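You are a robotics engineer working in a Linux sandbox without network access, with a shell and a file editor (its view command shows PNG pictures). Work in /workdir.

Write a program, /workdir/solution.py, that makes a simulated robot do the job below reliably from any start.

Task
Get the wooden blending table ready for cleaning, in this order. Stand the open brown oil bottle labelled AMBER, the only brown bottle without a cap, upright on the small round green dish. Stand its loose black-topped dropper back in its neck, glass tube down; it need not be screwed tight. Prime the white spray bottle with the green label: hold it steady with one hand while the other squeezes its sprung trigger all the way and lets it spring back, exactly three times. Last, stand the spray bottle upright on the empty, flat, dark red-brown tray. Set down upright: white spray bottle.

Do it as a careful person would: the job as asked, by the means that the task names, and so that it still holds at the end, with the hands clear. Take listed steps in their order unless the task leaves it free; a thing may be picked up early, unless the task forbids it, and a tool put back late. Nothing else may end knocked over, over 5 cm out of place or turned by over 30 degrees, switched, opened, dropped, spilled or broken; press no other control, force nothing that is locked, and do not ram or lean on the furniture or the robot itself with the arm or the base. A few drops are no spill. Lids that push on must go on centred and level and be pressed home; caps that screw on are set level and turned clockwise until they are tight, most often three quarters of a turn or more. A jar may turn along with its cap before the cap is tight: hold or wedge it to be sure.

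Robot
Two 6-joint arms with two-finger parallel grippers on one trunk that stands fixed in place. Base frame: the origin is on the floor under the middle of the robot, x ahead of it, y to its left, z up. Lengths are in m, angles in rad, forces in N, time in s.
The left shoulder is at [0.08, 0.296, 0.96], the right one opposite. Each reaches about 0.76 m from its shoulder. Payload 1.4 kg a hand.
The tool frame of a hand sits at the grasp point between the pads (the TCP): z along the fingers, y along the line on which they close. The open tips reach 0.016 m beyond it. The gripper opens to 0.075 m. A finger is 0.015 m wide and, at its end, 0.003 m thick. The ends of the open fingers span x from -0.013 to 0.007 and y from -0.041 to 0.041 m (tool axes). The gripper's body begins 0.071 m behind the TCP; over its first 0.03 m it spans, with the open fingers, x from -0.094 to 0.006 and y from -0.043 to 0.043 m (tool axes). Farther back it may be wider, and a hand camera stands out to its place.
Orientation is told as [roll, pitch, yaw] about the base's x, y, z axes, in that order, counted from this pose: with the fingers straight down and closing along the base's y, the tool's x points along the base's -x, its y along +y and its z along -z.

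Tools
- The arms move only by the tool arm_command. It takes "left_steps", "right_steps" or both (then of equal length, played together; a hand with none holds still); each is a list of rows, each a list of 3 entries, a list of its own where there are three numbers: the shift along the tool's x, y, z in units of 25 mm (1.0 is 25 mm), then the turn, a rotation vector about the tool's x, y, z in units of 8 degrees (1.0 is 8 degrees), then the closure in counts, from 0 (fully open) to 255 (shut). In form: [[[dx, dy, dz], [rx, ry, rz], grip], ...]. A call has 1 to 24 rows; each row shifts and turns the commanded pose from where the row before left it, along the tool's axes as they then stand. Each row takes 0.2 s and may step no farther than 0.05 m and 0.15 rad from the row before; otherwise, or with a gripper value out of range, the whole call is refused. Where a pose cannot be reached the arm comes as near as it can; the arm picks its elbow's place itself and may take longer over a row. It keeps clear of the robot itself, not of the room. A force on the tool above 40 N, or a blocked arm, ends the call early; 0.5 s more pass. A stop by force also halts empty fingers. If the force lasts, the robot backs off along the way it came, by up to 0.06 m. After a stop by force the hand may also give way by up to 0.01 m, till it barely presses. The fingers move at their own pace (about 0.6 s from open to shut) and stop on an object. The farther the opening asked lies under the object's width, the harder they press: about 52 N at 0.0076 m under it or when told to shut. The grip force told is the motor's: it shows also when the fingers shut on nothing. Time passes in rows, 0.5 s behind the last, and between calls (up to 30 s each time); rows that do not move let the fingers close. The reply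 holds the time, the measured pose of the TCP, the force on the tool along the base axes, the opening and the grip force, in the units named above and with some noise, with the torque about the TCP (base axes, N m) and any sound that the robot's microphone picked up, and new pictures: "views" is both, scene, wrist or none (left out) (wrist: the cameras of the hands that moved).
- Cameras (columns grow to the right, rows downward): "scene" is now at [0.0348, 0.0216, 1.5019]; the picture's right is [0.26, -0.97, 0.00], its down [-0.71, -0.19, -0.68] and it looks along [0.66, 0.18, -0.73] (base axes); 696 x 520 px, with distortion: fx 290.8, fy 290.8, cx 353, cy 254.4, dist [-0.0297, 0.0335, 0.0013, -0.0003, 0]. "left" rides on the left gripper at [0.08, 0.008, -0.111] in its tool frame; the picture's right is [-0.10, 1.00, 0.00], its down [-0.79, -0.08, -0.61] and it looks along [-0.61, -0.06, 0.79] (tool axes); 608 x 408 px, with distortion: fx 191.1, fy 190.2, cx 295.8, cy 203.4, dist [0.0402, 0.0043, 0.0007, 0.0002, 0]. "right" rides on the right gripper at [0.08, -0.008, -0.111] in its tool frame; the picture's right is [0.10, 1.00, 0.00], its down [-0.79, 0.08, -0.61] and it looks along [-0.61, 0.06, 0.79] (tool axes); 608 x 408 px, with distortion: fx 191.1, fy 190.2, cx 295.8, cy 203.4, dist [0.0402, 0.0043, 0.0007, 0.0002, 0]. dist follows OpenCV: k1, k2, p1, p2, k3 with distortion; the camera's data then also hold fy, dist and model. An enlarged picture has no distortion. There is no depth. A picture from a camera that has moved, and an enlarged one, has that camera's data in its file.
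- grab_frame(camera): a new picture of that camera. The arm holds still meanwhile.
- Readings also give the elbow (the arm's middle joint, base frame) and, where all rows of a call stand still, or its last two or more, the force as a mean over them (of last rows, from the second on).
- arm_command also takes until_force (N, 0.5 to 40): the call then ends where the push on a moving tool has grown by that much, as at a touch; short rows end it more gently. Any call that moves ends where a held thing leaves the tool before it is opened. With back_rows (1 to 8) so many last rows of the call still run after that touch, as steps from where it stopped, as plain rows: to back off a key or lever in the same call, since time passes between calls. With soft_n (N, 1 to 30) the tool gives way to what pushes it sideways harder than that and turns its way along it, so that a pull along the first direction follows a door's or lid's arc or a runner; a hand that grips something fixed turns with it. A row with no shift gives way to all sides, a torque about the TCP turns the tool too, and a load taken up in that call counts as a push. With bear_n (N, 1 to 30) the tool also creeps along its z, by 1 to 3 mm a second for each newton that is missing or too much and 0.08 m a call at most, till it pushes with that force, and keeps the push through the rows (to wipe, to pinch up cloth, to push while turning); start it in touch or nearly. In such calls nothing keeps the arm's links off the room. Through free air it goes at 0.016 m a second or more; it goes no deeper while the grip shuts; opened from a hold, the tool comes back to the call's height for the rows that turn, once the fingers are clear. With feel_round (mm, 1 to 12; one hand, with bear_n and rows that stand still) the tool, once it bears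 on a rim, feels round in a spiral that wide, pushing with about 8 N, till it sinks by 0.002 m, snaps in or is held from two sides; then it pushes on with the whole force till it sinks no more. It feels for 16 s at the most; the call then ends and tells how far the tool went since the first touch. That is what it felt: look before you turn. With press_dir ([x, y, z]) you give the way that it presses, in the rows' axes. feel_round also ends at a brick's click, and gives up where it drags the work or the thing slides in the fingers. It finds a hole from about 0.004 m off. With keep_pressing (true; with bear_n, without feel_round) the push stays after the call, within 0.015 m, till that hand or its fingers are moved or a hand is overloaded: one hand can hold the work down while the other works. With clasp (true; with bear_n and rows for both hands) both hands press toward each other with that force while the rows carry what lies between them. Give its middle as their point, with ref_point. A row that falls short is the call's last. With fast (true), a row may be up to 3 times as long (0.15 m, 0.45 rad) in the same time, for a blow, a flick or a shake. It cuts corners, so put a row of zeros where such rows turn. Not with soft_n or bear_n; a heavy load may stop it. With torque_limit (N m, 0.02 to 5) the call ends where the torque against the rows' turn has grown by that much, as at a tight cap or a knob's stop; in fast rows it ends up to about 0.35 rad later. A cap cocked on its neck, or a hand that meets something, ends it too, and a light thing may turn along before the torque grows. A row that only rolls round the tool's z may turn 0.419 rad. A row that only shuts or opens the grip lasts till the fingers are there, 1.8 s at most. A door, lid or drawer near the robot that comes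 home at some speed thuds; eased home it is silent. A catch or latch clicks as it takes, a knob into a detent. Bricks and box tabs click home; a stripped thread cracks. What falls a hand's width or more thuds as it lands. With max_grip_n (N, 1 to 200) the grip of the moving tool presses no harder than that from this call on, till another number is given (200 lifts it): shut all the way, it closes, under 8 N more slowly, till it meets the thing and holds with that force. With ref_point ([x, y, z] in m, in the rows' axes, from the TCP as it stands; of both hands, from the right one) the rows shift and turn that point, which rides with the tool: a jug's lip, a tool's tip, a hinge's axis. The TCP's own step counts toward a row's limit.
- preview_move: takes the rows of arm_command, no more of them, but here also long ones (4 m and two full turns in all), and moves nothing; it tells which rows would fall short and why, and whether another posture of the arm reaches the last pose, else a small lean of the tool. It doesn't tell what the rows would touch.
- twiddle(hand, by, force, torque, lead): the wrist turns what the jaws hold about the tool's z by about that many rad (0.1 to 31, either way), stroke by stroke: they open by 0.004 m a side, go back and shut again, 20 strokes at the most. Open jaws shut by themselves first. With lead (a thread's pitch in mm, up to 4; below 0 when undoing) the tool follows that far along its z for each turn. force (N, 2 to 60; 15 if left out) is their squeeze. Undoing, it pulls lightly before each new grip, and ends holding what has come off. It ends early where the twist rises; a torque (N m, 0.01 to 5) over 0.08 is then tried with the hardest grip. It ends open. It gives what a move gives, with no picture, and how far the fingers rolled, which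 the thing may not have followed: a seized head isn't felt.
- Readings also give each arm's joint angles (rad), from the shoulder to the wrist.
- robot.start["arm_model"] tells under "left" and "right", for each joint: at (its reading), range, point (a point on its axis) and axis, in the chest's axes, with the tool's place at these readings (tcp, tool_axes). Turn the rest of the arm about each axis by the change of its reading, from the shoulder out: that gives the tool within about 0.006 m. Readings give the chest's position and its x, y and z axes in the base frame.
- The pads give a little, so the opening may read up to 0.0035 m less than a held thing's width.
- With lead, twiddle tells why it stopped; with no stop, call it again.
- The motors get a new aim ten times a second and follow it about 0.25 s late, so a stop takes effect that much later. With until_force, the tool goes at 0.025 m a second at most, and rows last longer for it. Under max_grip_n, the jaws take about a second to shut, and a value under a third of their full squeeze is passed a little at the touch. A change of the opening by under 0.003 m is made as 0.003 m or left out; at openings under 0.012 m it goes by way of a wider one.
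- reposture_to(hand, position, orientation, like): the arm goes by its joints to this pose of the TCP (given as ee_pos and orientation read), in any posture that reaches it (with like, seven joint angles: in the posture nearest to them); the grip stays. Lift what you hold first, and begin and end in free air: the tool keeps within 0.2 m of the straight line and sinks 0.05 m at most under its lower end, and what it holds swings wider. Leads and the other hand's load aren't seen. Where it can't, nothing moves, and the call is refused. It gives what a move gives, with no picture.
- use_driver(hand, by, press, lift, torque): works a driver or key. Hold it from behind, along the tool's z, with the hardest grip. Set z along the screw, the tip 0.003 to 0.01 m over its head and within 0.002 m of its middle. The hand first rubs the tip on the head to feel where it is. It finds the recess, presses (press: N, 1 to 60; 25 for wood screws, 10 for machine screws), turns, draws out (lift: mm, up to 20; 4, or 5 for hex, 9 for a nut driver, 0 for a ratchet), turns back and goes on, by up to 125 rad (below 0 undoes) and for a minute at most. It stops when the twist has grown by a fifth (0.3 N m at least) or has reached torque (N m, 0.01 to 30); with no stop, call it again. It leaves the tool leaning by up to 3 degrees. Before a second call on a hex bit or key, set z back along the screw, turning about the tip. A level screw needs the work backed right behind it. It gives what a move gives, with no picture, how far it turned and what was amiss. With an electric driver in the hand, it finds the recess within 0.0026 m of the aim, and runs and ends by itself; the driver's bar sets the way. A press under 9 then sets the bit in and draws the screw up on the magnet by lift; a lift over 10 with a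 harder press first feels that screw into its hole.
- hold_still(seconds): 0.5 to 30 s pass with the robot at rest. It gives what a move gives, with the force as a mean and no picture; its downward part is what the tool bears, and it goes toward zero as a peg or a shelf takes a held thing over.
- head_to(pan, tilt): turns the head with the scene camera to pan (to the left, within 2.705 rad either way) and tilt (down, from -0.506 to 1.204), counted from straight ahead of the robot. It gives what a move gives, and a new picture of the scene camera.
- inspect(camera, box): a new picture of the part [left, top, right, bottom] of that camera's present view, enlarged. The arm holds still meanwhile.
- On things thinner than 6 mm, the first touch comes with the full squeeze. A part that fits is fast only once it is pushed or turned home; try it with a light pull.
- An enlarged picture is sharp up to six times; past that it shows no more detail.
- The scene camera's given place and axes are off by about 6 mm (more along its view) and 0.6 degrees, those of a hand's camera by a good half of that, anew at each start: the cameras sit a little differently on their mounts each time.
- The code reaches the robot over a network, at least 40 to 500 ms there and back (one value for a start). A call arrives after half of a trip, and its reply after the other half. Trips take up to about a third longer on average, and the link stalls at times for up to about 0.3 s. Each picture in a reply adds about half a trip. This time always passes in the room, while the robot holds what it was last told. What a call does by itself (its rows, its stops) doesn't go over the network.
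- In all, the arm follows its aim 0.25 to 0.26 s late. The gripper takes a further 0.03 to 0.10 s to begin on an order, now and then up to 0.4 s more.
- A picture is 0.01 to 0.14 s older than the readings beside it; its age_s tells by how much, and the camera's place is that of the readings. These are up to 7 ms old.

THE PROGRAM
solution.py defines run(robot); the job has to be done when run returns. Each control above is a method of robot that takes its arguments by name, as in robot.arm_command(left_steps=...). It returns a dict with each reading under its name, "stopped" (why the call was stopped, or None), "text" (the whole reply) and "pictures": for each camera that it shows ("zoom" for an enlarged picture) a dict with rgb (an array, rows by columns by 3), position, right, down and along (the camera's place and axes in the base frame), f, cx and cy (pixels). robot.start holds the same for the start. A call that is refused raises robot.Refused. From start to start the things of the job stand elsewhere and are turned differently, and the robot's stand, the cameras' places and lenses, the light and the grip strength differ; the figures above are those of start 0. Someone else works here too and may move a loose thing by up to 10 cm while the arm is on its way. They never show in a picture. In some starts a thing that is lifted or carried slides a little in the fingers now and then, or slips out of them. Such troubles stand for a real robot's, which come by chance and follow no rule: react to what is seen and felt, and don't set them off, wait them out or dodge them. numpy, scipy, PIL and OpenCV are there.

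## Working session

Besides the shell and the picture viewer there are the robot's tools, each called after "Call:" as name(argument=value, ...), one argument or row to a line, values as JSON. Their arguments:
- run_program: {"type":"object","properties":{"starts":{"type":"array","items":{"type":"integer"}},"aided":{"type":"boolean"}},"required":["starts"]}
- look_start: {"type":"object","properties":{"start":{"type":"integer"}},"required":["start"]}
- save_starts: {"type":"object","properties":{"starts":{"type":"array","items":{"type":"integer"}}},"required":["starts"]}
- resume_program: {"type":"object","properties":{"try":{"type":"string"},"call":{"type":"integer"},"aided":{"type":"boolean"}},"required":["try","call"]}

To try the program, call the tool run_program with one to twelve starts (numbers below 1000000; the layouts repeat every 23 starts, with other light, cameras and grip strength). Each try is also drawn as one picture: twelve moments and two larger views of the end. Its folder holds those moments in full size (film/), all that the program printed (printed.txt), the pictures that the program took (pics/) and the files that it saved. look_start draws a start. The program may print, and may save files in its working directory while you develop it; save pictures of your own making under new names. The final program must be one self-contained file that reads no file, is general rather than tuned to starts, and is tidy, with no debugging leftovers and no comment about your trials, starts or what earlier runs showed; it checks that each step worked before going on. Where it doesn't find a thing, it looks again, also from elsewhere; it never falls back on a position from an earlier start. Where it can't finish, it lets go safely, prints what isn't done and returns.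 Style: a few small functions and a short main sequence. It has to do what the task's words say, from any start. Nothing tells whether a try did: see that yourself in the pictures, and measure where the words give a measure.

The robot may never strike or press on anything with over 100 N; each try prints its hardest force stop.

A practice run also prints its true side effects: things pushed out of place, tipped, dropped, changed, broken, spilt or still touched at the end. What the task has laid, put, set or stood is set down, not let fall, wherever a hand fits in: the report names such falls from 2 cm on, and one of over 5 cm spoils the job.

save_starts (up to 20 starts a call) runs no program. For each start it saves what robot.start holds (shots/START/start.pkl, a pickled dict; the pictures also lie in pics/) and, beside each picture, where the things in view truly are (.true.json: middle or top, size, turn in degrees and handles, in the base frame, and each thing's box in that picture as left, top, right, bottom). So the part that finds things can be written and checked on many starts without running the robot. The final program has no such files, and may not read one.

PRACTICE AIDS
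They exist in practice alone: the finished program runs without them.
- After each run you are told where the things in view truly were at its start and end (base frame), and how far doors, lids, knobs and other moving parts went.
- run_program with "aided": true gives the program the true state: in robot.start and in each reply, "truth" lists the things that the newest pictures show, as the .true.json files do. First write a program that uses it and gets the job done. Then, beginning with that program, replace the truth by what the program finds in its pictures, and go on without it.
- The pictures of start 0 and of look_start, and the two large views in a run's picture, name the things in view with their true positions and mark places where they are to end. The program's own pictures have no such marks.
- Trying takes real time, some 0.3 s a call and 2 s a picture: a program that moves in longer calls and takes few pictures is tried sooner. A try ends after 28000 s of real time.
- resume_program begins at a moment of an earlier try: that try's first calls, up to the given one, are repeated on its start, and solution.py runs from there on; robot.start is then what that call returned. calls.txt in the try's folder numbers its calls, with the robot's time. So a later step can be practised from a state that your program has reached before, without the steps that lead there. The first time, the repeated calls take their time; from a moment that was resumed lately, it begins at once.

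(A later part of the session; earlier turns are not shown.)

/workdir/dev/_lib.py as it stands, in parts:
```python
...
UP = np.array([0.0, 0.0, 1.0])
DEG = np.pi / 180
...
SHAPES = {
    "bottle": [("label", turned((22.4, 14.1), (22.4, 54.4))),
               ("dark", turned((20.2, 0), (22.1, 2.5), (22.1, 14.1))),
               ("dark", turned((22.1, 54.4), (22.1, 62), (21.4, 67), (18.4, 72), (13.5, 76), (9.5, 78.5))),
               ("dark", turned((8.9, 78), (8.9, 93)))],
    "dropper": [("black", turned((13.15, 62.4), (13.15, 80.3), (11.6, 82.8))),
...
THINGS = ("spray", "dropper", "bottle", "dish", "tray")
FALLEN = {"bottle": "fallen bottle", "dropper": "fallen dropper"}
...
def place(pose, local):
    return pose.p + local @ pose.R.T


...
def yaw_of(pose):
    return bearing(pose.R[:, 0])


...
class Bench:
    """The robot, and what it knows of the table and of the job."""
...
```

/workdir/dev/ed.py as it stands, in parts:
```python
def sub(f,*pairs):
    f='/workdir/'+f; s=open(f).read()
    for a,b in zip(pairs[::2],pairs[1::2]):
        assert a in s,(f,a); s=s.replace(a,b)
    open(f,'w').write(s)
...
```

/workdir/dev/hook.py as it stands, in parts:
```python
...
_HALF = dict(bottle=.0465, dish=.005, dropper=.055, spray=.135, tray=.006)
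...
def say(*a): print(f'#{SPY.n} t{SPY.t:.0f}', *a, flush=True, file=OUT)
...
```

```bash
cd /workdir; cat src/65_bench.py src/70_moves.py
```

```text
# ---------------------------------------------------------------- cameras and what they have shown

WOOD = (190, 135, 86)
BALL = turned((700, -700), (1000, 0), (700, 700))[::4]
FOUND = dict.fromkeys(SHAPES, 0.5) | {"bottle": 0.42, "dish": 0.6, "tray": 0.55}  # the least quality of a fit
HIDDEN_BY = dict.fromkeys(SHAPES, ["spray"]) | {"spray": [], "bottle": ["spray", "dropper"], "dish": ["spray", "bottle"]}


class Camera:
    """The scene camera, or the camera of an arm, whose pose it corrects."""

    def __init__(self, robot, arms, arm=None):
        self.robot, self.arms, self.arm = robot, arms, arm
        self.name = arm.side if arm else "scene"
        self.woods, self.offset = [], np.zeros(3)
        if arm:
            self.find_mount(View(robot.start["pictures"][self.name]))

    def find_mount(self, view):
        """Measure by the open fingers in its picture how far the camera sits from its told place."""
        hand = seen = self.arm.reading
        sight = Sight(view, np.array((wood_colour(view) or [WOOD])[0]), [place(hand, PALM)])
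        fingers = [("steel", part) for part in finger_parts(self.arm.width, np.sign(self.arm.base[1]))]
        for _ in range(2):
            seen, quality = fit([sight], fingers, hand, spread_of(0.006, 0.006), seen)
        if quality > 0.35:
            self.offset = (hand.p - seen.p) @ hand.R

    def look(self, picture=None):
        """Take a picture and square it with the room."""
        self.picture = picture or self.robot.grab_frame(camera=self.name)["pictures"][self.name]
        told = View(self.picture)
        self.woods += wood_colour(told)
        hands = [place(self.arm.reading, part - self.offset) for part in hand_parts(self.arm.width)] if self.arm else []
        self.turn = squaring(told, uncovered(told, hands))
        if self.arm:
            self.arm.turn = self.arm.reading.R.T @ self.turn @ self.arm.reading.R
        return self.sight(self.picture)

    def view(self, picture):
        if not self.arm:
            return View(picture, self.turn, self.offset)
        mount = picture["position"] - place(self.arm.reading, -self.offset)
        return View(picture, self.turn, self.arm.pose.p + self.turn @ mount - picture["position"])

    def sight(self, picture, covers=()):
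        own = [place(arm.pose, part) for arm in self.arms for part in hand_parts(arm.width)]
        if not self.arm:
            own += [ball[:3] + ball[3] * BALL for arm in self.arms for ball in arm.balls if ball[3] > 0.01]
        return Sight(self.view(picture), np.median(self.woods or [WOOD], 0), own + list(covers))

    def zoom(self, points, margin, covers=()):
        """An enlarged sight of these points and a margin round them."""
        view = self.view(self.picture)
        pixels = view.pixels(np.vstack([points + margin * side * axis for axis in view.axes[:2] for side in (1, -1)]))
        low, high = pixels.min(0).clip(0, view.size), pixels.max(0).clip(0, view.size)
        half = max(((high - low) / view.size).max(), 1 / 6) * view.size / 2
        middle = ((low + high) / 2).clip(half, view.size - half)
        box = [int(v) for v in np.r_[middle - half, middle + half]]
        return self.sight(self.robot.inspect(camera=self.name, box=box)["pictures"]["zoom"], covers)


def cloud_of(kind, pose):
    return place(pose, np.vstack([cloud for _, cloud in SHAPES[kind]]))


def spread_of(across, up, tilt=0.001, yaw=0.001):
    return np.array([across, across, up, tilt, tilt, yaw])


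def locate(sight, kind, guess, reach, up=0.0003, yaws=(0,)):
    """Pose and quality of an upright thing near guess: within reach on the level, about up in height, at these turns."""
    shape = SHAPES[kind]
    ray = unit(place(guess, middle_of(shape)) - sight.view.position)
    depths = np.linspace(-reach, reach, 7) if up > 0.001 else [0]
    starts = [slide(sight, shape, Pose(guess.p + d * ray, rot(UP * yaw) @ guess.R), reach) for yaw in yaws for d in depths]
    found = []
    for _, start in sorted(starts, key=lambda s: -s[0])[:4]:
        spread = spread_of(reach, up, yaw=0.2 if kind in YAWS and up < 0.001 else 0.001)
        pose, quality = fit([sight], shape, Pose(guess.p, start.R), spread, start)
        found.append((pose, (quality + slide(sight, shape, pose, 0.002)[0]) / 2))
    return max(found, key=lambda f: f[1] + 0.3 * shown(sight, kind, f[0]))


def shown(sight, kind, pose):
    """The share of a thing that nothing known hides in this sight."""
    return sight.shows(sight.view.pixels(cloud_of(kind, pose))).mean()


class Bench:
    """The robot, and what it knows of the table and of the job."""

    def __init__(self, robot):
        self.robot = robot
        self.arms = [Arm(robot, side) for side in ("left", "right")]
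        self.scene = Camera(robot, self.arms)
        self.cameras = {arm: Camera(robot, self.arms, arm) for arm in self.arms}
        self.things, self.seen, self.clutter, self.edge, self.load = {}, set(), [], 0.0, None
        self.handled, self.placed, self.seated, self.strokes, self.clearings, self.tried = set(), {}, False, 0, 0, []

    def knows(self, kind):
        return kind in self.things or FALLEN.get(kind) in self.things

    def blocks(self, *without):
        return self.clutter + [b for kind, pose in self.things.items() if kind not in without for b in blocks_of(kind, pose)]

    def close_up(self, camera, kind, pose, margin):
        """An enlarged sight of a thing, without what is carried, stands on it or, for the head, before it."""
        def hides(where):
            return apart(where, pose) < 0.04 or camera is self.scene and np.hypot(*where.p[:2]) < np.hypot(*pose.p[:2])

        before = [(other, where) for other, where in self.things.items() if other in HIDDEN_BY[kind] and hides(where)]
        before += [(self.load.kind, self.load.pose)] if self.load else []
        return camera.zoom(cloud_of(kind, pose), margin, [place(where, part) for other, where in before for _, part in SHAPES[other]])

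    def lookalike(self, sight, kind, pose):
        """Whether what fits here is one of the capped bottles."""
        if kind == "bottle":
            return capped(sight, pose) and not ("dropper" in self.things and apart(self.things["dropper"], pose) < 0.015)
        return kind in FALLEN.values() and gaps(np.r_[pose.p + 0.02 * UP, 0], self.clutter) < 0

    def find(self, camera, sight, kind):
        """Look for a thing, first where it was; it is forgotten if that place is in view and empty."""
        last, hidden = self.things.pop(kind, None), False
        if last:
            close = self.close_up(camera, kind, last, 0.03)
            pose, quality = locate(close, kind, last, 0.02)
            hidden = shown(close, kind, last) < 0.5
            if quality > (0.55 if kind == "spray" else 0.35 if apart(pose, last) < 0.015 else FOUND[kind]):
                self.things[kind] = pose
                return True
        for guess in map(standing, candidates(sight, kind) + ([last.p] if last else [])):
            close = self.close_up(camera, kind, guess, 0.04)
            pose, quality = locate(close, kind, guess, 0.035, yaws=YAWS.get(kind, [0]))
            if quality > FOUND[kind] and not self.lookalike(close, kind, pose):
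                self.things[kind] = pose
                return True
        if hidden:
            self.things[kind] = last
        return False

    def survey(self, kinds=THINGS):
        sight = self.scene.look(self.robot.head_to(pan=0.05, tilt=0.8)["pictures"]["scene"])
        self.seen -= {*kinds, *map(FALLEN.get, kinds)}
        for kind in kinds:
            if self.find(self.scene, sight, kind):
                self.seen.add(kind)
                self.things.pop(FALLEN.get(kind), None)
            elif kind in self.handled & set(FALLEN) and self.find(self.scene, sight, FALLEN[kind]):
                self.seen.add(FALLEN[kind])
                self.things.pop(kind, None)
                self.placed[kind] = False
        if len(kinds) > 1:
            self.edge = front_edge(sight)
            self.clutter = clutter(sight, self.edge, self.things)

    def gauge(self):
        """Correct the scene camera's place along its view by the sizes in which it shows the things."""
        rises = []
        for kind, pose in self.things.items():
            close, seen = self.close_up(self.scene, kind, pose, 0.02), pose
            for _ in range(3):
                seen = fit([close], SHAPES[kind], pose, spread_of(0.1, 0.1), seen)[0]
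            rises.append(seen.p[2] - pose.p[2])
        along = np.array(self.scene.picture["along"])
        self.scene.offset = np.median(rises or [0]).clip(-0.025, 0.025) * along / -along[2]


# ---------------------------------------------------------------- handling

SEAT = {"dish": 0.004, "bottle": 0.020, "tray": 0.004}  # from a target's foot up to the foot of what it bears
CAGE = 0.036  # an opening that leaves the dropper's collar loose between the pads


def legs(bench, arm, goal, without=(), load=None):
    """The stances on the way to goal, round the things and the other arm; with a load, in short legs."""
    others = [(x, y, 0, 0, 0, r, z - r, z + r) for other in bench.arms if other is not arm for x, y, z, r in other.balls[::2]]
    here, blocks = stance_of(arm.pose), bench.blocks(*without) + others
    clear, stances = route(arm, here, goal, blocks, load)
    if clear < min(0.002, room(arm, here, blocks, load)[0] - 0.002):
        raise Setback(f"the {arm.side} arm has no clear way")
    for a, b in zip(stances, stances[1:]):
        way = sweep(arm, a, b, np.linspace(0.05, 1, 20))
        yield from np.array_split(way, 1 if load is None else 1 + int(np.linalg.norm((way[-1] - way[0]) * [12, 12, 0, 3.5, 0])))


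def travel(bench, arm, goal, load=None):
    """Go to a stance; the wrist rolls into and out of steep ones on the spot."""
    def above(stance):
        return np.r_[stance[:2], TABLE + 0.14, bearing(stance[:3] - arm.base), 45 * DEG]

    if stance_of(arm.pose)[4] > STEEP:
        arm.move(pose_at(above(stance_of(arm.pose))), step=0.03)
    for leg in legs(bench, arm, above(goal) if goal[4] > STEEP else goal, (), load):
        arm.follow(list(map(pose_at, leg)), 0.04 if load is None else 0.02)
    if goal[4] > STEEP:
        arm.move(pose_at(goal), step=0.03)


def leave_start(arm):
    arm.follow([pose_at([0.22, arm.pose.p[1], 1.12, 0, 50 * DEG]), pose_at(arm.home)], 0.04)


def confirm(bench, kind):
    """Check with the scene camera, unless the arms hide it, that a thing still stands where it stood."""
    known = bench.things[kind]
    close = bench.close_up(bench.scene, kind, known, 0.03)
    if kind in bench.seen and shown(close, kind, known) > 0.5:
        seen, quality = locate(close, kind, known, 0.012)
        if quality < 0.3 or apart(seen, known) > 0.008:
            raise Setback(f"the {kind} has been moved")


def sight_in(bench, arm, kind, reach):
    """Correct the arm's pose by where its camera shows a thing of the table."""
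    camera, known = bench.cameras[arm], bench.things[kind]
    camera.look()
    seen, quality = locate(bench.close_up(camera, kind, known, reach), kind, known, reach, up=0.015)
    if quality < 0.25 or np.linalg.norm(seen.p - known.p) > reach + 0.012:
        raise Setback(f"the {kind} is not in front of the hand")
    arm.shift = arm.shift + known.p - seen.p


def close_in(bench, arm, kind, grasp, stance):
    """Bring the open fingers to a stance at a thing, looking twice; the tall spray bottle is best seen from afar."""
    arm.jaws(grasp.opening)
    travel(bench, arm, stand_off(grasp, stance))
    arm.grasp = grasp
    bench.handled.add(kind)
    confirm(bench, kind)
    sight_in(bench, arm, kind, 0.032)
    arm.move(pose_at(stand_off(grasp, stance)), near=0.004)
    if kind != "spray":
        arm.move(pose_at(stance), near=0.003)
    sight_in(bench, arm, kind, 0.012)
    arm.shifts.append(arm.shift)
    if kind == "spray":  # line up once more just before the tips pass the trigger
        arm.move(pose_at(0.62 * stance + 0.38 * stand_off(grasp, stance)), near=0.002)
    arm.move(pose_at(stance), near=0.002)
    if np.linalg.norm(arm.pose.p - stance[:3]) > 0.009:
        raise Setback(f"the {arm.side} hand did not get to the {kind}")


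def take_hold(bench, arm, kind, grasp, pose):
    """Grasp a thing; the closing jaws square it to this pose."""
    close_in(bench, arm, kind, grasp, grasp_stance(grasp, pose))
    arm.jaws(0, grasp.force)
    if abs(arm.width - grasp.width) > 0.007:
        raise Setback(f"the fingers did not get the {kind}")
    arm.holding, bench.things[kind] = arm.width - 0.004 if kind == "spray" else 0.005, pose


def let_go(bench, arm):
    """Open the fingers, draw back the way they came, and go home."""
    if arm.grasp:
        arm.jaws(arm.grasp.opening)
        arm.move(pose_at(stand_off(arm.grasp, stance_of(arm.pose))))
    arm.grasp = bench.load = None
    travel(bench, arm, arm.home)
    arm.shift = np.median(arm.shifts or [np.zeros(3)], 0)


class Load:
    """A thing in a hand."""

    def __init__(self, bench, arm, kind, grasp):
        self.bench, self.arm, self.kind, self.grasp = bench, arm, kind, grasp
        self.source, bench.load = bench.things.pop(kind), self
        self.local = self.as_picked = within(arm.pose, self.source)
        self.unloaded, self.backdrop = arm.lead, None

    @property
    def pose(self):
        return riding(self.arm.pose, self.local)

    @property
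    def sunk(self):
        """How far the thing hangs under the height at which it is carried."""
        return TABLE + LIFT[self.kind] - self.pose.p[2]

    def hand_for(self, goal):
        return riding(goal, within(self.pose, self.arm.pose))

    def move(self, goal, **options):
        self.arm.move(self.hand_for(goal), **options)

    def lift(self):
        """Take the weight up little by little, so that the thing stays upright, then raise it."""
        start = self.pose
        for _ in range(15):
            if self.pose.p[2] < start.p[2] + 0.006:
                self.move(shifted(start, 0.012 * UP))
        self.move(Pose(np.r_[start.p[:2], TABLE + LIFT[self.kind]], start.R), near=0.004)

    def carry_over(self, goal, target):
        """Carry the thing over goal, and see before each leg whether it has slid down in the fingers."""
        for leg in legs(self.bench, self.arm, hover(self.kind, self.grasp, goal), [target], load_of(self.kind, self.grasp)):
            self.sight(None, 0.03)
            if self.sunk > 0.012:
                self.lift()
            leg[:, 2] = self.arm.pose.p[2] + self.sunk
            self.arm.follow(list(map(pose_at, leg)), 0.02)

    def sight_by_hand(self, target, reach):
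        """Measure where the bottle or dropper sits in the fingers and where it is over its target."""
        bench, camera, shape = self.bench, self.bench.cameras[self.arm], SHAPES[self.kind]
        if target:
            sight_in(bench, self.arm, target, reach)
        else:
            camera.look()
        close = camera.zoom(cloud_of(self.kind, self.pose), 0.02)
        picked, spread = riding(self.arm.pose, self.as_picked), spread_of(0.004, 0.02, 0.025)
        pose, quality = fit([close], shape, picked, spread, slide(close, shape, self.pose, 0.018)[1])
        if target == "bottle":
            side = bench.scene.zoom(place(pose, np.outer([-0.02, 0.06], UP)), 0.015)
            pose, quality = fit([close], shape, picked, spread, pose, [(side, tube_line(side, self.backdrop, pose, 0.01))])
        if quality > 0.3:
            self.local = within(self.arm.pose, pose)

    def sight_by_head(self, reach, stands=False):
        """Measure how the spray bottle hangs in the fingers; the arm tells its distance, or else the ground it stands on."""
        self.bench.cameras[self.arm].look()
        close, grasped = self.bench.scene.zoom(cloud_of("spray", self.pose), reach + 0.01), self.grasp.height * UP
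        seen = locate(close, "spray", self.pose, reach)[0]
        for _ in range(2):
            seen, quality = fit([close], SHAPES["spray"], self.pose, spread_of(0.03, 0.03, 0.03, 0.2), seen)
        if quality > 0.55:
            ray, miss = place(seen, middle_of(SHAPES["spray"])) - close.view.position, place(seen, grasped) - place(self.pose, grasped)
            known = UP if stands else ray * [1, 1, 0]
            back = -ray * (miss @ known) / (ray @ known)
            self.arm.shift = self.arm.shift + (miss + back) * [1, 1, 0]
            self.local = within(self.arm.pose, shifted(seen, back))

    def sight(self, target, reach):
        if self.kind == "spray":
            self.sight_by_head(reach)
        else:
            self.sight_by_hand(target, reach)

    def align(self, goal, target, above, near):
        """Bring the thing to stand square over goal."""
        for reach in (0.03, 0.01, 0.01, 0.01):
            self.sight(target, reach)
            if reach < 0.03 and apart(self.pose, goal) < near:
                return
            self.move(shifted(goal, above * UP), near=0.0012)

    def lower(self, goal):
        """Go down till something bears the thing."""
        self.move(shifted(goal, 0.006 * UP), step=0.008, near=0.004)
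        self.arm.ease(self.hand_for(shifted(goal, -0.005 * UP)), self.unloaded)
        rest = self.pose
        self.local = within(self.arm.pose, Pose(np.r_[rest.p[:2], goal.p[2]], rest.R))
        if rest.p[2] > goal.p[2] + (0.014 if self.kind == "spray" else 0.008):
            raise Setback(f"the {self.kind} came to rest too high")

    def thread(self, goal):
        """Picture the space over the neck without the tube, then lead the tube down till the collar is at the rim."""
        above = self.pose
        self.move(shifted(above, 0.045 * UP))
        self.backdrop = self.bench.scene.zoom(place(goal, np.outer([0.06, 0.14], UP)), 0.02)
        self.move(above, near=0.004)
        self.align(goal, "bottle", 0.083, 0.0012)
        for height in (0.079, 0.076, 0.074, 0.071, 0.066, 0.06, 0.052, 0.035, 0.02):
            self.move(shifted(goal, height * UP), step=0.008)
            if self.pose.p[2] > goal.p[2] + height + 0.007:
                raise Setback("the tube missed the neck")
        self.move(shifted(goal, 0.0095 * UP), step=0.008, near=0.001)

    def set_down(self, goal, target):
        """Carry the thing over goal and lower it there; the fingers stay shut."""
        self.carry_over(goal, target)
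        if target:
            confirm(self.bench, target)
        if target == "bottle":
            self.thread(goal)
        else:
            self.align(goal, target, 0.018, 0.003 if target else 0.008)
            self.lower(goal)
        if target == "tray":
            self.sight_by_head(0.015, stands=True)
            if apart(self.pose, goal) > 0.011 or lean(self.pose) > 5 * DEG:
                raise Setback("the spray bottle is not in the middle of the tray")
        self.bench.things[self.kind], self.bench.placed[self.kind], self.bench.load = goal, bool(target), None


def collar_down(bench, arm):
    """Whether the hand's camera shows the dropper upright, with its collar down over the neck."""
    sight_in(bench, arm, "bottle", 0.006)
    seat = shifted(bench.things["bottle"], SEAT["bottle"] * UP)
    close = bench.cameras[arm].zoom(cloud_of("dropper", seat), 0.02)
    pose, quality = fit([close], SHAPES["dropper"], seat, spread_of(0.002, 0.002, 0.03))
    return quality > 0.47 and lean(pose) < 5 * DEG and pose.p[2] < seat.p[2] + 0.0015


def settle(bench, arm, stance):
    """Leave the collar loose on the rim and nudge it from both sides till it sinks over the neck."""
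    arm.jaws(CAGE)
    middle, ahead = pose_at(raised(stance, 0.004)), level(stance[3])
    for _ in range(8):
        bench.seated = collar_down(bench, arm)
        if bench.seated:
            return
        for along, aside in ((-3, -8), (3, -8), (3, 8), (-3, 8), (0, 0)):
            arm.move(shifted(middle, (along * ahead + aside * middle.R[:, 1]) / 1000), step=0.006, near=0.002)
```

```bash
cd /workdir; cat src/80_main.py; cat dev/hook.py dev/res.py dev/build.sh dev/p.sh
```

```text
# ---------------------------------------------------------------- choosing where things go

def seats(bench, target):
    """The poses in which a thing may stand on or in its target, and what each costs."""
    askew = np.tile(np.arange(-15, 16, 5), 2) * DEG if target == "tray" else 0 * AROUND
    turns = askew + np.repeat([0, np.pi], 7) if target == "tray" else AROUND
    foot, axes = bench.things[target]
    return [Pose(foot + SEAT[target] * UP, axes @ rot(UP * turn)) for turn in turns], 3 * np.abs(askew)


def hidden_place(bench):
    """A point of the table that the spray bottle hides from the head."""
    return bench.things["spray"].p * [1.4, 1.4, 1]


def shadow(bench):
    """A block for whatever may stand behind the spray bottle, as long as a thing is missing."""
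    if len(bench.things) == len(THINGS) or "spray" not in bench.things:
        return []
    foot = bench.things["spray"].p
    return [(*(foot + 0.28 * level(bearing(foot)))[:2], bearing(foot), 0.17, 0.02, 0.02, TABLE, TABLE + 0.11)]


def free_spots(bench, kind):
    """Poses on the bare table, well away from its edge and from the other things."""
    blocks, radius = bench.blocks(kind) + shadow(bench), 0.075 if kind == "spray" else 0.05
    points = [(x, y) for x in np.arange(bench.edge + 0.07, 0.62, 0.03) for y in np.arange(-0.24, 0.25, 0.03)
              if gaps(np.array([(x, y, TABLE + z, radius) for z in (-0.02, 0.05)]), blocks).min() > 0]
    return [standing(point, yaw) for point in points for yaw in YAWS.get(kind, AROUND)]


def plan_move(bench, kind, goals, costs, target=None):
    onto = blocks_of(target, bench.things[target]) if target else []
    blocks = bench.blocks(kind, target) + (shadow(bench) if kind == "spray" else [])
    return plan_carry(bench.arms, kind, bench.things[kind], goals, costs, blocks, onto)


def onward_merits(bench, poses):
    """For each pose of the spray bottle, how well it can be taken from there to the tray."""
    blocks, best = bench.blocks("spray", "tray"), np.full(len(poses), -np.inf)
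    for arm in bench.arms:
        for grasp in GRASPS["spray"]:
            put = put_merits(arm, "spray", grasp, seats(bench, "tray")[0], blocks).max()
            if put > -np.inf:
                best = np.maximum(best, put + put_merits(arm, "spray", grasp, poses, blocks) - grasp.cost)
    return best


def plan_righting(bench, kind, target):
    """How to take a fallen thing so that it can be turned upright, or else to lay it where that can be done; or None."""
    fallen, (steep, upright) = FALLEN[kind], RIGHTING[kind]
    blocks, (foot, axes) = bench.blocks(fallen), bench.things[fallen]
    onward = [put_merits(arm, kind, upright, seats(bench, target)[0], bench.blocks(fallen, target)).max() for arm in bench.arms]
    onward = np.clip(onward, -1 if kind == "bottle" else None, 0)[:, None]  # the bottle can be stood down on the way

    def merits_of(poses):
        ends = [standing(pose.p, bearing(pose.p - arm.base)) for arm in bench.arms for pose in poses]
        return ends, onward + [np.minimum(put_merits(arm, fallen, steep, poses, blocks), put_merits(arm, kind, upright, part, blocks))
                               for arm, part in zip(bench.arms, (ends[:len(poses)], ends[len(poses):]))]

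    lies = [Pose(foot, axes @ rot(UP * turn * DEG)) for turn in (0, 10, -10, 20, -20)]
    for lie in lies[:3]:
        ends, merits = merits_of([lie])
        if merits.max() > -np.inf:
            return Carry(bench.arms[merits.argmax()], fallen, steep, lie, ends[merits.argmax()])
    spots = free_spots(bench, fallen)
    costs = -2 * merits_of(spots)[1].max(0) if spots else []
    return next(filter(None, (plan_carry(bench.arms, fallen, lie, spots, costs, blocks, []) for lie in lies)), None)


def times_tried(bench, pose):
    """How often the spray bottle has stood like this when it was in the way or was to be primed."""
    return sum(apart(pose, tried) < 0.05 for tried in bench.tried)


def nearness(poses, a, b):
    """For each pose, 1 if it stands on the line from a to b, down to 0 at some distance from it."""
    points, way = np.array([pose.p - a for pose in poses])[:, :2], (b - a)[:2]
    share = (points @ way / (way @ way + 1e-9)).clip(0, 1)
    return ramp(np.linalg.norm(points - share[:, None] * way, axis=1), 0.24, 0.06)


# ---------------------------------------------------------------- the steps

LUCK = np.random.default_rng(0)  # varies the side from which the dropper is tried again


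def new_seat(load, target):
    """Find the target again and choose a seat on it that suits the grasp, or None."""
    bench = load.bench
    bench.survey([target])
    if target not in bench.seen:
        load.carry_over(load.source, target)
        bench.survey([target])
    if target not in bench.things:
        return None
    goals, costs = seats(bench, target)
    merits = put_merits(load.arm, load.kind, load.grasp, goals, bench.blocks(target)) - costs
    merits += (target == "bottle") * LUCK.random(len(goals))
    return goals[merits.argmax()] if merits.max() > -np.inf else None


def deliver(load, goal, target):
    """Take a load to goal, or to a seat on target that is chosen anew; if that can't be done, put it back."""
    patience = 9 if load.kind == "dropper" else 4
    for attempt in range(patience + 3):
        try:
            load.lift()
            if target and (attempt or not goal):
                goal = new_seat(load, target)
            if not goal or attempt >= patience:
                goal, target = load.source, None
            load.set_down(goal, target)
            break
        except Setback as trouble:
            if not load.arm.holding:
                raise
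            print(trouble)
    if target == "bottle":
        settle(load.bench, load.arm, grasp_stance(load.grasp, goal))
    let_go(load.bench, load.arm)


def carry(bench, plan, target=None):
    if not plan:
        raise Setback("there is no way to reach and carry the thing")
    take_hold(bench, *plan[:4])
    deliver(Load(bench, *plan[:3]), plan.goal, target)


def lay_nearer(bench, plan):
    arm, kind, grasp, source, goal = plan
    take_hold(bench, arm, kind, grasp, source)
    del bench.things[kind]
    arm.move(pose_at(hover(kind, grasp, source)), near=0.004)
    travel(bench, arm, hover(kind, grasp, goal), load_of(kind, grasp))
    arm.move(pose_at(grasp_stance(grasp, goal)), step=0.008, near=0.004)
    bench.things[kind] = goal
    let_go(bench, arm)


def stand_up(bench, plan, kind, target):
    """Take a fallen thing from above, turn it upright in the air and carry it on to its target."""
    arm, grasp = plan.arm, RIGHTING[kind][1]
    take_hold(bench, *plan[:4])
    del bench.things[plan.kind]
    arm.move(shifted(arm.pose, 0.05 * UP))
    arm.move(pose_at(hover(kind, grasp, plan.goal)), step=0.02)
    arm.grasp, bench.things[kind] = grasp, riding(arm.pose, within(pose_at(grasp_stance(grasp, plan.goal)), plan.goal))
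    load = Load(bench, arm, kind, grasp)
    load.source = plan.goal
    deliver(load, None, target)


def clear_away(bench, kind):
    """Stand the spray bottle where it neither hides nor hinders the other things, least of all this one."""
    where = {other: bench.things[other].p if other in bench.things else hidden_place(bench) for other in THINGS}
    spots = free_spots(bench, "spray")
    costs = 8 * np.max([nearness(spots, 0 * UP, where[other]) for other in ("bottle", "dish", "dropper")], 0)
    for other in {kind, "dropper"}:
        ends = np.array([where[other], where["dish"]])
        base = min((arm.base for arm in bench.arms), key=lambda base: np.linalg.norm(ends - base, axis=1).max())
        lines = [ends, (base, ends[0]), (base, ends[1])]
        costs += (10 if other == kind else 5) * np.max([nearness(spots, *line) for line in lines], 0)
    bench.tried.append(bench.things["spray"])
    costs += 8 * np.array([times_tried(bench, spot) for spot in spots])
    costs -= 0.3 * priming_merits(bench.arms, spots, bench.blocks("spray"))[0].clip(-1)
    carry(bench, plan_move(bench, "spray", spots, costs))
    bench.clearings += 1


def restand_spray(bench):
    """Stand the spray bottle where both hands can prime it and from where it can go to the tray."""
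    spots = free_spots(bench, "spray")
    merits = np.array([-2 * apart(spot, bench.things["spray"]) - times_tried(bench, spot) for spot in spots])
    if bench.strokes < 3:
        merits += priming_merits(bench.arms, spots, bench.blocks("spray"))[0]
    keep = np.argsort(-merits)[:400 if bench.strokes < 3 else None]
    spots, merits = [spots[k] for k in keep], merits[keep]
    if "tray" in bench.things:
        merits += 0.5 * onward_merits(bench, spots).clip(-4)
    carry(bench, plan_move(bench, "spray", spots, -merits))


def search(bench, kind):
    """Look for a thing with the hands' cameras."""
    for arm in bench.arms:
        for heading in (-30 * DEG * np.sign(arm.base[1]), 0):
            travel(bench, arm, np.r_[arm.base + 0.24 * level(heading) + 0.19 * UP, heading, 40 * DEG])
            found = bench.find(bench.cameras[arm], bench.cameras[arm].look(), kind)
            travel(bench, arm, arm.home)
            if found:
                return
    raise Setback(f"the {kind} is not to be seen")


def bring(bench, kind, target):
    """Put a thing onto or into its target, or else do what must come before that."""
    missing = [other for other in (THINGS if kind == "bottle" else (kind, target)) if not bench.knows(other)]
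    may_clear = kind != "spray" and "spray" in bench.things and bench.clearings < 3
    if missing and may_clear and not bench.clearings:
        return clear_away(bench, kind)
    for other in missing:
        search(bench, other)
    plan = plan_move(bench, kind, *seats(bench, target), target) if kind in bench.things else plan_righting(bench, kind, target)
    if plan and plan.kind == kind:
        carry(bench, plan, target)
    elif plan and plan.grasp.pitch > STEEP:
        stand_up(bench, plan, kind, target)
    elif plan:
        lay_nearer(bench, plan)
    elif may_clear:
        clear_away(bench, kind)
    elif kind == "spray":
        restand_spray(bench)
    elif kind not in bench.things:
        raise Setback(f"the fallen {kind} is out of reach")
    else:
        spots = free_spots(bench, kind)
        costs = np.array([10 * (abs(spot.p[1]) + apart(spot, bench.things[target])) for spot in spots])
        carry(bench, plan_move(bench, kind, spots, costs))


def seat_dropper(bench):
    if not placed(bench, "dropper", "bottle"):
        return bring(bench, "dropper", "bottle")
    goals, blocks = seats(bench, "bottle")[0], bench.blocks("dropper", "bottle")
    grasp = next(grasp for grasp in GRASPS["dropper"] if grasp.pitch > 32 * DEG)
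    merits = np.array([put_merits(arm, "dropper", grasp, goals, blocks) + 2 * LUCK.random(len(goals)) for arm in bench.arms])
    if merits.max() == -np.inf:
        raise Setback("the dropper is out of reach")
    side, k = np.unravel_index(merits.argmax(), merits.shape)
    arm, stance = bench.arms[side], grasp_stance(grasp, goals[k])
    close_in(bench, arm, "bottle", grasp, raised(stance, 0.004))
    settle(bench, arm, stance)
    let_go(bench, arm)


def prime(bench):
    """One hand holds the body while the other pinches the trigger against the collar and lets it spring back."""
    if "spray" not in bench.things:
        search(bench, "spray")
    (merit_here,), (way,) = priming_merits(bench.arms, [bench.things["spray"]], bench.blocks("spray"))
    if merit_here < 1.3 or times_tried(bench, bench.things["spray"]) > 1:
        return restand_spray(bench)
    bench.tried.append(bench.things["spray"])
    holder, hold, squeezer, pinch = way
    take_hold(bench, holder, "spray", hold, bench.things["spray"])
    close_in(bench, squeezer, "spray", pinch, grasp_stance(pinch, bench.things["spray"]))
    while bench.strokes < 3:
        full = squeezer.jaws(0, pinch.force) or abs(squeezer.width - pinch.width) < 0.002
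        if not (squeezer.jaws(OPEN) or full):
            raise Setback("the trigger did not go all the way")
        bench.strokes += 1
    let_go(bench, squeezer)
    let_go(bench, holder)


def placed(bench, kind, target):
    """Whether a thing stood on or in its target when both were last seen."""
    if kind in bench.things and target in bench.things:
        local = within(bench.things[target], bench.things[kind])
        base = place(local, SHAPES["spray"][0][1][:48])
        bench.placed[kind] = (np.abs(base[:, :2]) < [0.069, 0.049]).all() if target == "tray" else np.hypot(*local.p[:2]) < 0.021
    return bench.placed.get(kind, False)


def withdraw(bench):
    """Open the hands, the higher one first, and take them clear of the table."""
    for arm in sorted(bench.arms, key=lambda arm: -arm.pose.p[2]):
        for _ in range(2):
            try:
                if arm.grasp or np.linalg.norm(arm.pose.p - arm.home[:3]) > 0.06:
                    let_go(bench, arm)
                break
            except Setback as trouble:
                print(trouble)


TURNS = 16
STEPS = [
    ("stand the bottle on the dish", lambda b: placed(b, "bottle", "dish"), lambda b: bring(b, "bottle", "dish")),
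    ("stand the dropper in the neck", lambda b: placed(b, "dropper", "bottle") and b.seated, seat_dropper),
    ("prime the spray bottle", lambda b: b.strokes == 3, prime),
    ("stand the spray bottle on the tray", lambda b: placed(b, "spray", "tray"), lambda b: bring(b, "spray", "tray")),
]


def run(robot):
    bench = Bench(robot)
    for arm in bench.arms:
        leave_start(arm)
    bench.survey()
    bench.gauge()
    for turns_left in range(TURNS, -1, -1):
        bench.survey()
        to_do = [(name, act) for name, done, act in STEPS if not done(bench)]
        if not to_do or not turns_left:
            break
        try:
            to_do[0][1](bench)
        except Setback as trouble:
            print(trouble)
            withdraw(bench)
    print("Not done: " + "; ".join(name for name, _ in to_do) if to_do else "Done.")


# ================= DEV HOOK
import pickle, time as _time
np.set_printoptions(precision=3, suppress=True, linewidth=170)
LOG = []; TRUTH = {}; _KEY = {'dropper bottle':'bottle','card dish':'dish','dropper cap':'dropper','trigger bottle of glass cleaner':'spray','card tray':'tray'}
_HALF = dict(bottle=.0465, dish=.005, dropper=.055, spray=.135, tray=.006)
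class Spy:
    def __init__(s, robot): s.robot = robot; s.start = robot.start; s.Refused = robot.Refused; s.n = 0; s.t = 0; s.note(robot.start)
    def note(s, r):
        s.t = r.get('time_s', s.t)
        if r.get('pictures'):
            new = {}
            for t in r.get('truth', []) or []:
                k = 'trigger' if t['name'] == 'spray bottle trigger' else _KEY.get(t['name'])
                if k: new.setdefault(k, []).append(t)
            TRUTH.update(new)
            for P in r['pictures'].values(): P['call'] = s.n
    def __getattr__(s, name):
        def call(**k):
            r = getattr(s.robot, name)(**k); s.n += 1; s.note(r)
            if name == 'arm_command':
                side = 'left' if 'left_steps' in k else 'right'
                LOG.append(dict(what='cmd', n=s.n, side=side, rows=k.get(side+'_steps'), r={a:b for a,b in r.items() if a not in ('pictures','truth')}))
                pass
            if r.get('stopped') or r.get('heard'): say('TEXT', r.get('heard'), r.get('stopped'))
            return r
        return call
def true_of(k, p):
    return min(TRUTH.get(k) or [dict(centre=[np.nan]*3, yaw=0, tilt=0)], key=lambda t: np.linalg.norm(np.array(t['centre'])-p))
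def off(k, pose):
    t = true_of(k, pose.p)
    return f"-true {((place(pose, _HALF[k]*UP)-t['centre'])*1000).round(1)} lean {lean(pose)/DEG:.1f}/{t['tilt']}" + (f" yaw {yaw_of(pose)/DEG:.0f}/{t['yaw']%360-180:.0f}" if k in YAWS else '')
OUT = open('log.txt', 'w')
def say(*a): print(f'#{SPY.n} t{SPY.t:.0f}', *a, flush=True, file=OUT)
_vinit = View.__init__
def _v(self, picture, turn=np.eye(3), shift=np.zeros(3)):
    _vinit(self, picture, turn, shift); self.args = (picture, turn, shift)
View.__init__ = _v
_sinit = Sight.__init__
def _s(self, view, wood, covers=()):
    _sinit(self, view, wood, covers); self.args = (view.args, wood, list(covers))
Sight.__init__ = _s
def _plain(p): return None if p is None else (p.p, p.R)
_locate = locate; _fit = fit; _DEPTH = [0]
def _kind(shape): return next((k for k, v in SHAPES.items() if v is shape), '?')
def locate(sight, kind, guess, reach, **k):
    _DEPTH[0] += 1; pose, q = _locate(sight, kind, guess, reach, **k); _DEPTH[0] -= 1
    LOG.append(dict(what='locate', n=SPY.n, sights=[sight.args], kind=kind, guess=_plain(guess), reach=reach, k=k, pose=_plain(pose), q=q, truth=dict(TRUTH)))
    say(f'  locate {kind} q{q:.2f} -guess', ((pose.p-guess.p)*1000).round(1), off(kind, pose))
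    return pose, q
def fit(sights, shape, guess, spread, start=None, lines=()):
    pose, q = _fit(sights, shape, guess, spread, start, lines)
    if not _DEPTH[0]:
        kind = _kind(shape)
        LOG.append(dict(what='fit', n=SPY.n, sights=[s.args for s in sights], kind=kind, guess=_plain(guess), spread=spread, start=_plain(start), lines=[(s.args, l) for s, l in lines], pose=_plain(pose), q=q, truth=dict(TRUTH)))
        say(f'  fit {kind} q{q:.2f} -guess', ((pose.p-guess.p)*1000).round(1), off(kind, pose))
    return pose, q
_lower = Load.lower
def _l(self, goal):
    say('lower from', ((self.pose.p-goal.p)*1000).round(1))
    try: _lower(self, goal)
    finally: say('lowered to', ((self.pose.p-goal.p)*1000).round(1))
Load.lower = _l
_jaws = Arm.jaws
def _j(self, opening, force=30):
    heard = _jaws(self, opening, force)
    if force == PINCHES[0].force or getattr(self, 'pinched', 0):
        self.pinched = force == PINCHES[0].force
        if 'truth' in self.robot.start:
            self.robot.grab_frame(camera=self.side); t = true_of('spray', self.pose.p)
            say('PINCH', self.width, TRUTH.get('trigger', [{}])[0].get('now'), t['centre'], t['tilt'], t['yaw'])
    if opening == 0: say('shut', self.side, self.width, self.reply[self.side+'_gripper_force'], 'shift', (self.shift*1000).round(1), 'turn', (rotvec(self.turn)/DEG).round(1))
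    return heard
Arm.jaws = _j
_tube = tube_line
def tube_line(sight, back, pose, reach):
    r = _tube(sight, back, pose, reach); d = ((r[1]-sight.view.pixels(place(pose, r[0])))*r[2]).sum(1)
    say('  tube px', d[[0,-1]].round(1), 'sure', r[3].mean().round(2)); return r
_sight = Load.sight
def _ls(self, target, reach):
    _sight(self, target, reach)
    if target:
        a, b = true_of(self.kind, self.pose.p), true_of(target, self.pose.p)
        est = place(self.pose, _HALF[self.kind]*UP) - self.bench.things[target].p - _HALF[target]*UP
        say('REL est', (est*1000).round(1), 'err', ((est-np.array(a['centre'])+b['centre'])*1000).round(1))
Load.sight = _ls
_carry = carry
def carry(bench, plan, target=None):
    if plan: say('PLAN', plan.kind, '->', target, plan.arm.side, f'z{plan.grasp.height} p{plan.grasp.pitch/DEG:.0f} h{(yaw_of(bench.things[plan.kind])+plan.grasp.heading)/DEG:.0f}->{(yaw_of(plan.goal)+plan.grasp.heading)/DEG:.0f}', bench.things[plan.kind].p[:2], plan.goal.p[:2])
    _carry(bench, plan, target)
_survey = Bench.survey
def _sv(self, *a):
    _survey(self, *a); say('SURVEY', 'unseen', [k for k in SHAPES if k not in self.seen], 'gone', [k for k in SHAPES if k not in self.things], 'edge', round(self.edge, 3), 'clutter', len(self.clutter))
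    LOG.append(dict(what='state', n=SPY.n, things={k: _plain(p) for k, p in self.things.items()}, clutter=self.clutter, edge=self.edge, truth=dict(TRUTH)))
Bench.survey = _sv
_cd = collar_down
def collar_down(bench, arm):
    r = _cd(bench, arm); p = bench.things['bottle'].p; a, b = true_of('dropper', p), true_of('bottle', p)
    say('COLLAR', r, 'true', ((np.array(a['centre']) - b['centre']) * 1000).round(), a['tilt'], b['tilt']); return r
_si = sight_in
def sight_in(bench, arm, kind, reach):
    _si(bench, arm, kind, reach)
    if reach > .02: say('HAND', arm.side, 'shift', (arm.shift*1000).round(1), 'turn', (rotvec(arm.turn)/DEG).round(1))
_fm = Camera.find_mount
def _m(self, view):
    _DEPTH[0] += 1; _fm(self, view); _DEPTH[0] -= 1; say('MOUNT', self.name, (self.offset*1000).round(1))
Camera.find_mount = _m
_init = Setback.__init__
def _sb(self, *a):
    _init(self, *a); say('SETBACK', *a)
Setback.__init__ = _sb
_run = run
def run(robot):
    global SPY
    SPY = Spy(robot)
    try: _run(SPY)
    except Exception:
        import traceback; print(traceback.format_exc()[-900:])
    finally:
        pickle.dump(LOG, open('log.pkl', 'wb'))
TURNS = 12
_gauge = Bench.gauge
def _g(self):
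    _gauge(self); say('GAUGE', (self.scene.offset*1000).round(1))
Bench.gauge = _g
_lm = Load.move
def _lmv(self, goal, **k):
    _lm(self, goal, **k)
    if self.kind == 'dropper' and k.get('step') == 0.008: say('  TIP', ((self.pose.p-goal.p)*1000).round(1), round((goal.p[2]-TABLE-.024)*1000))
Load.move = _lmv


# resume support: take the finished steps from the truth
_binit = Bench.__init__
def _b(self, robot):
    _binit(self, robot)
    robot.grab_frame(camera='scene')
    d = np.array(TRUTH['dish'][0]['centre']); b = true_of('bottle', d); c = true_of('dropper', d)
    if np.linalg.norm((b['centre'] - d)[:2]) < .02:
        self.things['bottle'] = Pose(np.array(b['centre']) - .0465 * UP, np.eye(3))
        if np.linalg.norm((c['centre'] - d)[:2]) < .02:
            self.things['dropper'] = shifted(self.things['bottle'], .02 * UP); self.seated = c['tilt'] < 4
Bench.__init__ = _b
def leave_start(arm): pass
#!/bin/bash
# build.sh [extra files]: solution.py = src + extras
cd /workdir; cat src/*.py "$@" > solution.py; python -m py_compile solution.py && wc -l solution.py
#!/bin/bash
# p.sh RUN [pattern]: key lines of a run's logs
D='PLAN|SETBACK|COLLAR|unseen \[.[a-z]|Error|TEXT [^c]'
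for d in /workdir/runs/$(printf %03d $1)_*; do echo "== $d"; grep -E "${2:-$D}" $(ls $d/log.txt $d/printed.txt 2>/dev/null | head -1) | cut -c1-170; done
```

```bash
cd /workdir; cat dev/ed.py; cat dev/sim.py; ls runs | tail -15; nproc
```

```text
def sub(f,*pairs):
    f='/workdir/'+f; s=open(f).read()
    for a,b in zip(pairs[::2],pairs[1::2]):
        assert a in s,(f,a); s=s.replace(a,b)
    open(f,'w').write(s)
def cut(f,a,b,new):
    f='/workdir/'+f; s=open(f).read(); i=s.index(a); j=s.index(b,i) if b else len(s); open(f,'w').write(s[:i]+new+s[j:])
"""kinematic dry run of the planning flow: sim.py first last [seeds]"""
from data import *
import _lib as M, time, io, contextlib, os
from multiprocessing import Pool
import warnings; warnings.simplefilter('ignore')
class Fake:
    def __init__(s,start): s.start=start; s.r={k:v for k,v in start.items() if k!='pictures'}; s.r['stopped']=None
    def arm_command(s,**k):
        side='left' if 'left_steps' in k else 'right'; r=s.r=dict(s.r)
        p=np.array(r[side+'_ee_pos']); R=Rotation.from_euler('xyz',r[side+'_orientation']).as_matrix()@FINGERS_DOWN
        for d,t,g in k[side+'_steps']: p=p+R@np.array(d)*.025; R=R@rot(np.array(t)*8*DEG)
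        r[side+'_ee_pos']=p; r[side+'_orientation']=Rotation.from_matrix(R@FINGERS_DOWN).as_euler('xyz')
        arm=B.arms[side=='right']; r[side+'_width']=arm.grasp.width if g==255 else OPEN*(1-g/255); return r
def layout(s):
    f=f'/workdir/dev/lay{s}.pkl'
    if not os.path.exists(f):
        d,T=shot(s); T={('bottle' if k=='amber' else k):standing(p,y) for k,(p,y) in T.items()}
        V=View(d['pictures']['scene']); S=Sight(V,wood_colour(V)[0]); e=front_edge(S)
        pickle.dump(({k:tuple(v) for k,v in T.items()},e,clutter(S,e,T)),open(f,'wb'))
    T,e,c=pickle.load(open(f,'rb')); dx,dy=T['dropper'][0][:2]
    c=[(max(b[0],dx+.15+(.085 if b[1]>dy-.06 else .13)),*b[1:]) for b in c]
    return {k:Pose(*v) for k,v in T.items()},e,c
RAD=dict(bottle=.03,dropper=.03,dish=.045,tray=.095,spray=.06)
def trial(a):
    global B
    s,seed=a; rng=np.random.default_rng(1000*s+seed); T,edge,clut=layout(s); d,_=shot(s); V=View(d['pictures']['scene']); log=[]
    FK=os.environ.get('FALL')
    if FK:
        src=T.pop(FK)
        for _ in range(1000):
            u=rng.random(); q=standing(src.p*u+(1-u)*T['dish'].p+rng.normal(size=3)*.05,rng.uniform(0,6.28))
            balls=np.c_[place(q,LOADS[FALLEN[FK]][:,:3]),LOADS[FALLEN[FK]][:,3]]
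            if q.p[0]>edge+.05 and gaps(balls,clut+[b for k in T for b in blocks_of(k,shifted(T[k],.03*UP*(k in('dish','tray'))))]).min()>.003: break
        T[FALLEN[FK]]=q; log.append(f'[{q.p[:2].round(2)} {yaw_of(q)/DEG:.0f}]')
        if FK=='dropper': T['bottle']=shifted(T['dish'],.004*UP)
    elif seed:
        for _ in range(100):
            k=['bottle','dropper','dish','tray','spray'][rng.integers(5)]; q=shifted(T[k],level(rng.uniform(0,7))*rng.uniform(.04,.1))
            if q.p[0]>edge+RAD[k] and all(apart(q,T[o])>RAD[k]+RAD[o]+.01 for o in T if o!=k) and gaps(np.array([[*q.p[:2],TABLE+.05,RAD[k]]]),clut)[0]>.01 and min(np.hypot(q.p[0]-.08,q.p[1]-y) for y in(.3,-.3))<.68:
                T[k]=q; log.append(f'[{k} moved]'); break
    def hidden(k):
        free=uncovered(V,[place(T['spray'],c) for _,c in SHAPES['spray']])
        return k!='spray' and np.hypot(*T['spray'].p[:2])<np.hypot(*T[k].p[:2]) and sample(free,V.pixels(cloud_of(k,T[k]))).mean()<.55
    def survey(b,kinds=THINGS):
        b.seen={k for k in T if k.split()[-1] in kinds and not hidden(k)}; b.things.update({k:T[k] for k in b.seen}); b.edge,b.clutter=edge,clut
    def init(b,robot):
        global B; B=b; binit(b,robot)
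    def carry(b,plan,target=None):
        if plan: log.append(f"{plan.kind}>{target or plan.goal.p[:2].round(2)}:{plan.arm.side[0]}{'n' if plan.grasp.height>.1 else ''}")
        ocarry(b,plan,target); p=b.things[plan.kind]
        T[plan.kind]=Pose(p.p+rng.normal(size=3)*[.003,.003,0]*(target is None),rot(UP*rng.normal()*.03)@p.R)
    def search(b,k): log.append('search '+k); k=k if k in T else FALLEN[k]; b.things[k]=T[k]
    def stand_up(b,plan,kind,target):
        log.append(f'UP:{plan.arm.side[0]}'); ostand(b,plan,kind,target); del T[plan.kind]; T[kind]=b.things[kind]
        if FK: raise StopIteration
    def lay(b,plan):
        log.append(f'lay>{plan.goal.p[:2].round(2)}:{plan.arm.side[0]}{plan.grasp.pitch/DEG:.0f}'); olay(b,plan); p=plan.goal
        T[plan.kind]=Pose(p.p+rng.normal(size=3)*[.008,.008,0],rot(UP*rng.normal()*.08)@p.R)
    M.stand_up=stand_up; M.lay_nearer=lay
    def prime(b):
        oprime(b)
        if b.strokes==3: log.append('prime')
    def settle(b,*a): b.seated=True
    M.Bench.survey=survey; M.Bench.__init__=init; M.carry=carry; M.search=search; M.settle=settle; M.STEPS[2]=(*M.STEPS[2][:2],prime); M.TURNS=6 if FK else 12
    out=io.StringIO(); t=time.time()
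    with contextlib.redirect_stdout(out):
        try: M.run(Fake(d))
        except StopIteration: print('Done.')
    out=out.getvalue().strip().split('\n')
    return out[-1]=='Done.',len([l for l in log if '>' in l]),f"{s}/{seed} {time.time()-t:.0f}s {' '.join(log)} {sorted(set(out[:-1])) or ''} {'' if out[-1]=='Done.' else 'FAIL'}"
binit=M.Bench.__init__; ocarry=M.carry; ostand=M.stand_up; olay=M.lay_nearer; oprime=M.prime
M.Camera.zoom=M.Camera.find_mount=M.confirm=M.sight_in=M.Load.sight=M.Load.sight_by_head=M.Bench.gauge=lambda *a,**k:None
if __name__=='__main__':
    ss=eval(sys.argv[1]); seeds=eval(sys.argv[2]); R=[]
    with Pool(2) as p:
        for r in p.imap(trial,[(s,k) for s in ss for k in seeds]):
            R.append(r)
            if len(sys.argv)>3 or not r[0] or r[1]>5 or "'" in r[2]: print(r[2],flush=True)
    print('ok',sum(r[0] for r in R),'of',len(R),'mean carries',np.mean([r[1] for r in R]),'neck',np.mean([r[2].count(':ln')+r[2].count(':rn') for r in R]))
026_start29
026_start36
026_start48
027_start31
027_start32
027_start33
027_start34
027_start35
027_start37
027_start38
027_start39
027_start40
027_start41
027_start42
027_start43
2
```

```bash
cd /workdir/dev; python - <<'E'
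from ed import *
sub('dev/hook.py',
"def true_of(k, p):\n", "_HALF.update({'fallen bottle': 0, 'fallen dropper': 0})\n_MID = {'fallen bottle': [-.0095, 0, .0224], 'fallen dropper': [-.019, 0, .008]}\ndef true_of(k, p):\n    k = k.split()[-1]\n",
"place(pose, _HALF[k]*UP)-t['centre']", "place(pose, np.array(_MID.get(k, _HALF[k]*UP)))-t['centre']",
"[k for k in SHAPES if k not in self.seen], 'gone', [k for k in SHAPES if k not in self.things]", "[k for k in THINGS if k not in self.seen], 'gone', [k for k in THINGS if k not in self.things], 'fallen', [k for k in FALLEN.values() if k in self.things]",
"_survey = Bench.survey\n", """_ln = lay_nearer
def lay_nearer(bench, plan):
    say('PLAN lay', plan.kind, plan.arm.side, f'p{plan.grasp.pitch/DEG:.0f} h{(yaw_of(plan.source)+plan.grasp.heading)/DEG:.0f}->{(yaw_of(plan.goal)+plan.grasp.heading)/DEG:.0f}', plan.source.p[:2], plan.goal.p[:2]); _ln(bench, plan)
_su = stand_up
def stand_up(bench, plan, kind, target):
    say('PLAN up', plan.kind, plan.arm.side, f'h{yaw_of(plan.source)/DEG:.0f}->{yaw_of(plan.goal)/DEG:.0f}', plan.source.p[:2]); _su(bench, plan, kind, target)
_survey = Bench.survey
""")
E
time python sim.py 'range(23)' '[0]'; cd ..; dev/build.sh dev/hook.py
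```

```text
ok 23 of 23 mean carries 3.9130434782608696 neck 0.8695652173913043
1636 solution.py
real	1m55.625s
user	3m29.946s
sys	0m2.960s
```

Call:
run_program(
  starts=[43],
  aided=true,
)

```text
start 43: the program ran to its end; ended at 323 s after 274 calls; force stops 0; side effects: none; picture: runs/028_start43/film.png
truly, at the start (base frame, m): dropper bottle middle [0.664, 0.05, 0.977], turned 103.0 degrees; card dish middle [0.496, 0.067, 0.935], turned -121.0 degrees; dropper cap middle [0.52, 0.25, 0.985], turned -90.0 degrees; trigger bottle of glass cleaner middle [0.542, -0.069, 1.065], turned 66.0 degrees; spray bottle trigger middle [0.527, -0.103, 1.155], turned to -0.0 degrees (shut 0.0, open 20.0); card tray middle [0.403, -0.141, 0.936], turned -99.0 degrees; dropper cap middle [0.627, 0.451, 1.004], turned -126.0 degrees; dropper bottle middle [0.627, 0.451, 0.977], turned -126.0 degrees; dropper cap middle [0.668, 0.309, 1.004], turned 72.0 degrees; dropper cap middle [0.668, 0.256, 1.004], turned -133.0 degrees; dropper bottle middle [0.668, 0.309, 0.977], turned 72.0 degrees; dropper cap middle [0.662, 0.207, 1.004], turned -43.0 degrees; dropper bottle middle [0.668, 0.256, 0.977], turned -133.0 degrees; dropper bottle middle [0.662, 0.207, 0.977], turned -43.0 degrees; dropper cap middle [0.631, 0.505, 1.004], turned 167.0 degrees; dropper bottle middle [0.631, 0.505, 0.977], turned 167.0 degrees
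truly, at the end (base frame, m): dropper bottle middle [0.495, 0.067, 0.981], turned 91.0 degrees; card dish middle [0.496, 0.067, 0.935], turned -121.0 degrees; dropper cap middle [0.495, 0.067, 1.01], turned -160.0 degrees; trigger bottle of glass cleaner middle [0.407, -0.146, 1.071], turned 76.0 degrees; spray bottle trigger middle [0.398, -0.182, 1.161], turned to -0.0 degrees (shut 0.0, open 20.0); card tray middle [0.403, -0.141, 0.936], turned -99.0 degrees; dropper cap middle [0.627, 0.451, 1.004], turned -126.0 degrees; dropper cap middle [0.631, 0.505, 1.004], turned 167.0 degrees; dropper bottle middle [0.627, 0.451, 0.977], turned -126.0 degrees; dropper bottle middle [0.631, 0.505, 0.977], turned 167.0 degrees
truly, parts that move: spray bottle trigger turns from 0 (shut) to 20 (open) degrees: -0 at the start, -0 to 20 on the way, -0 at the end
Done.
```

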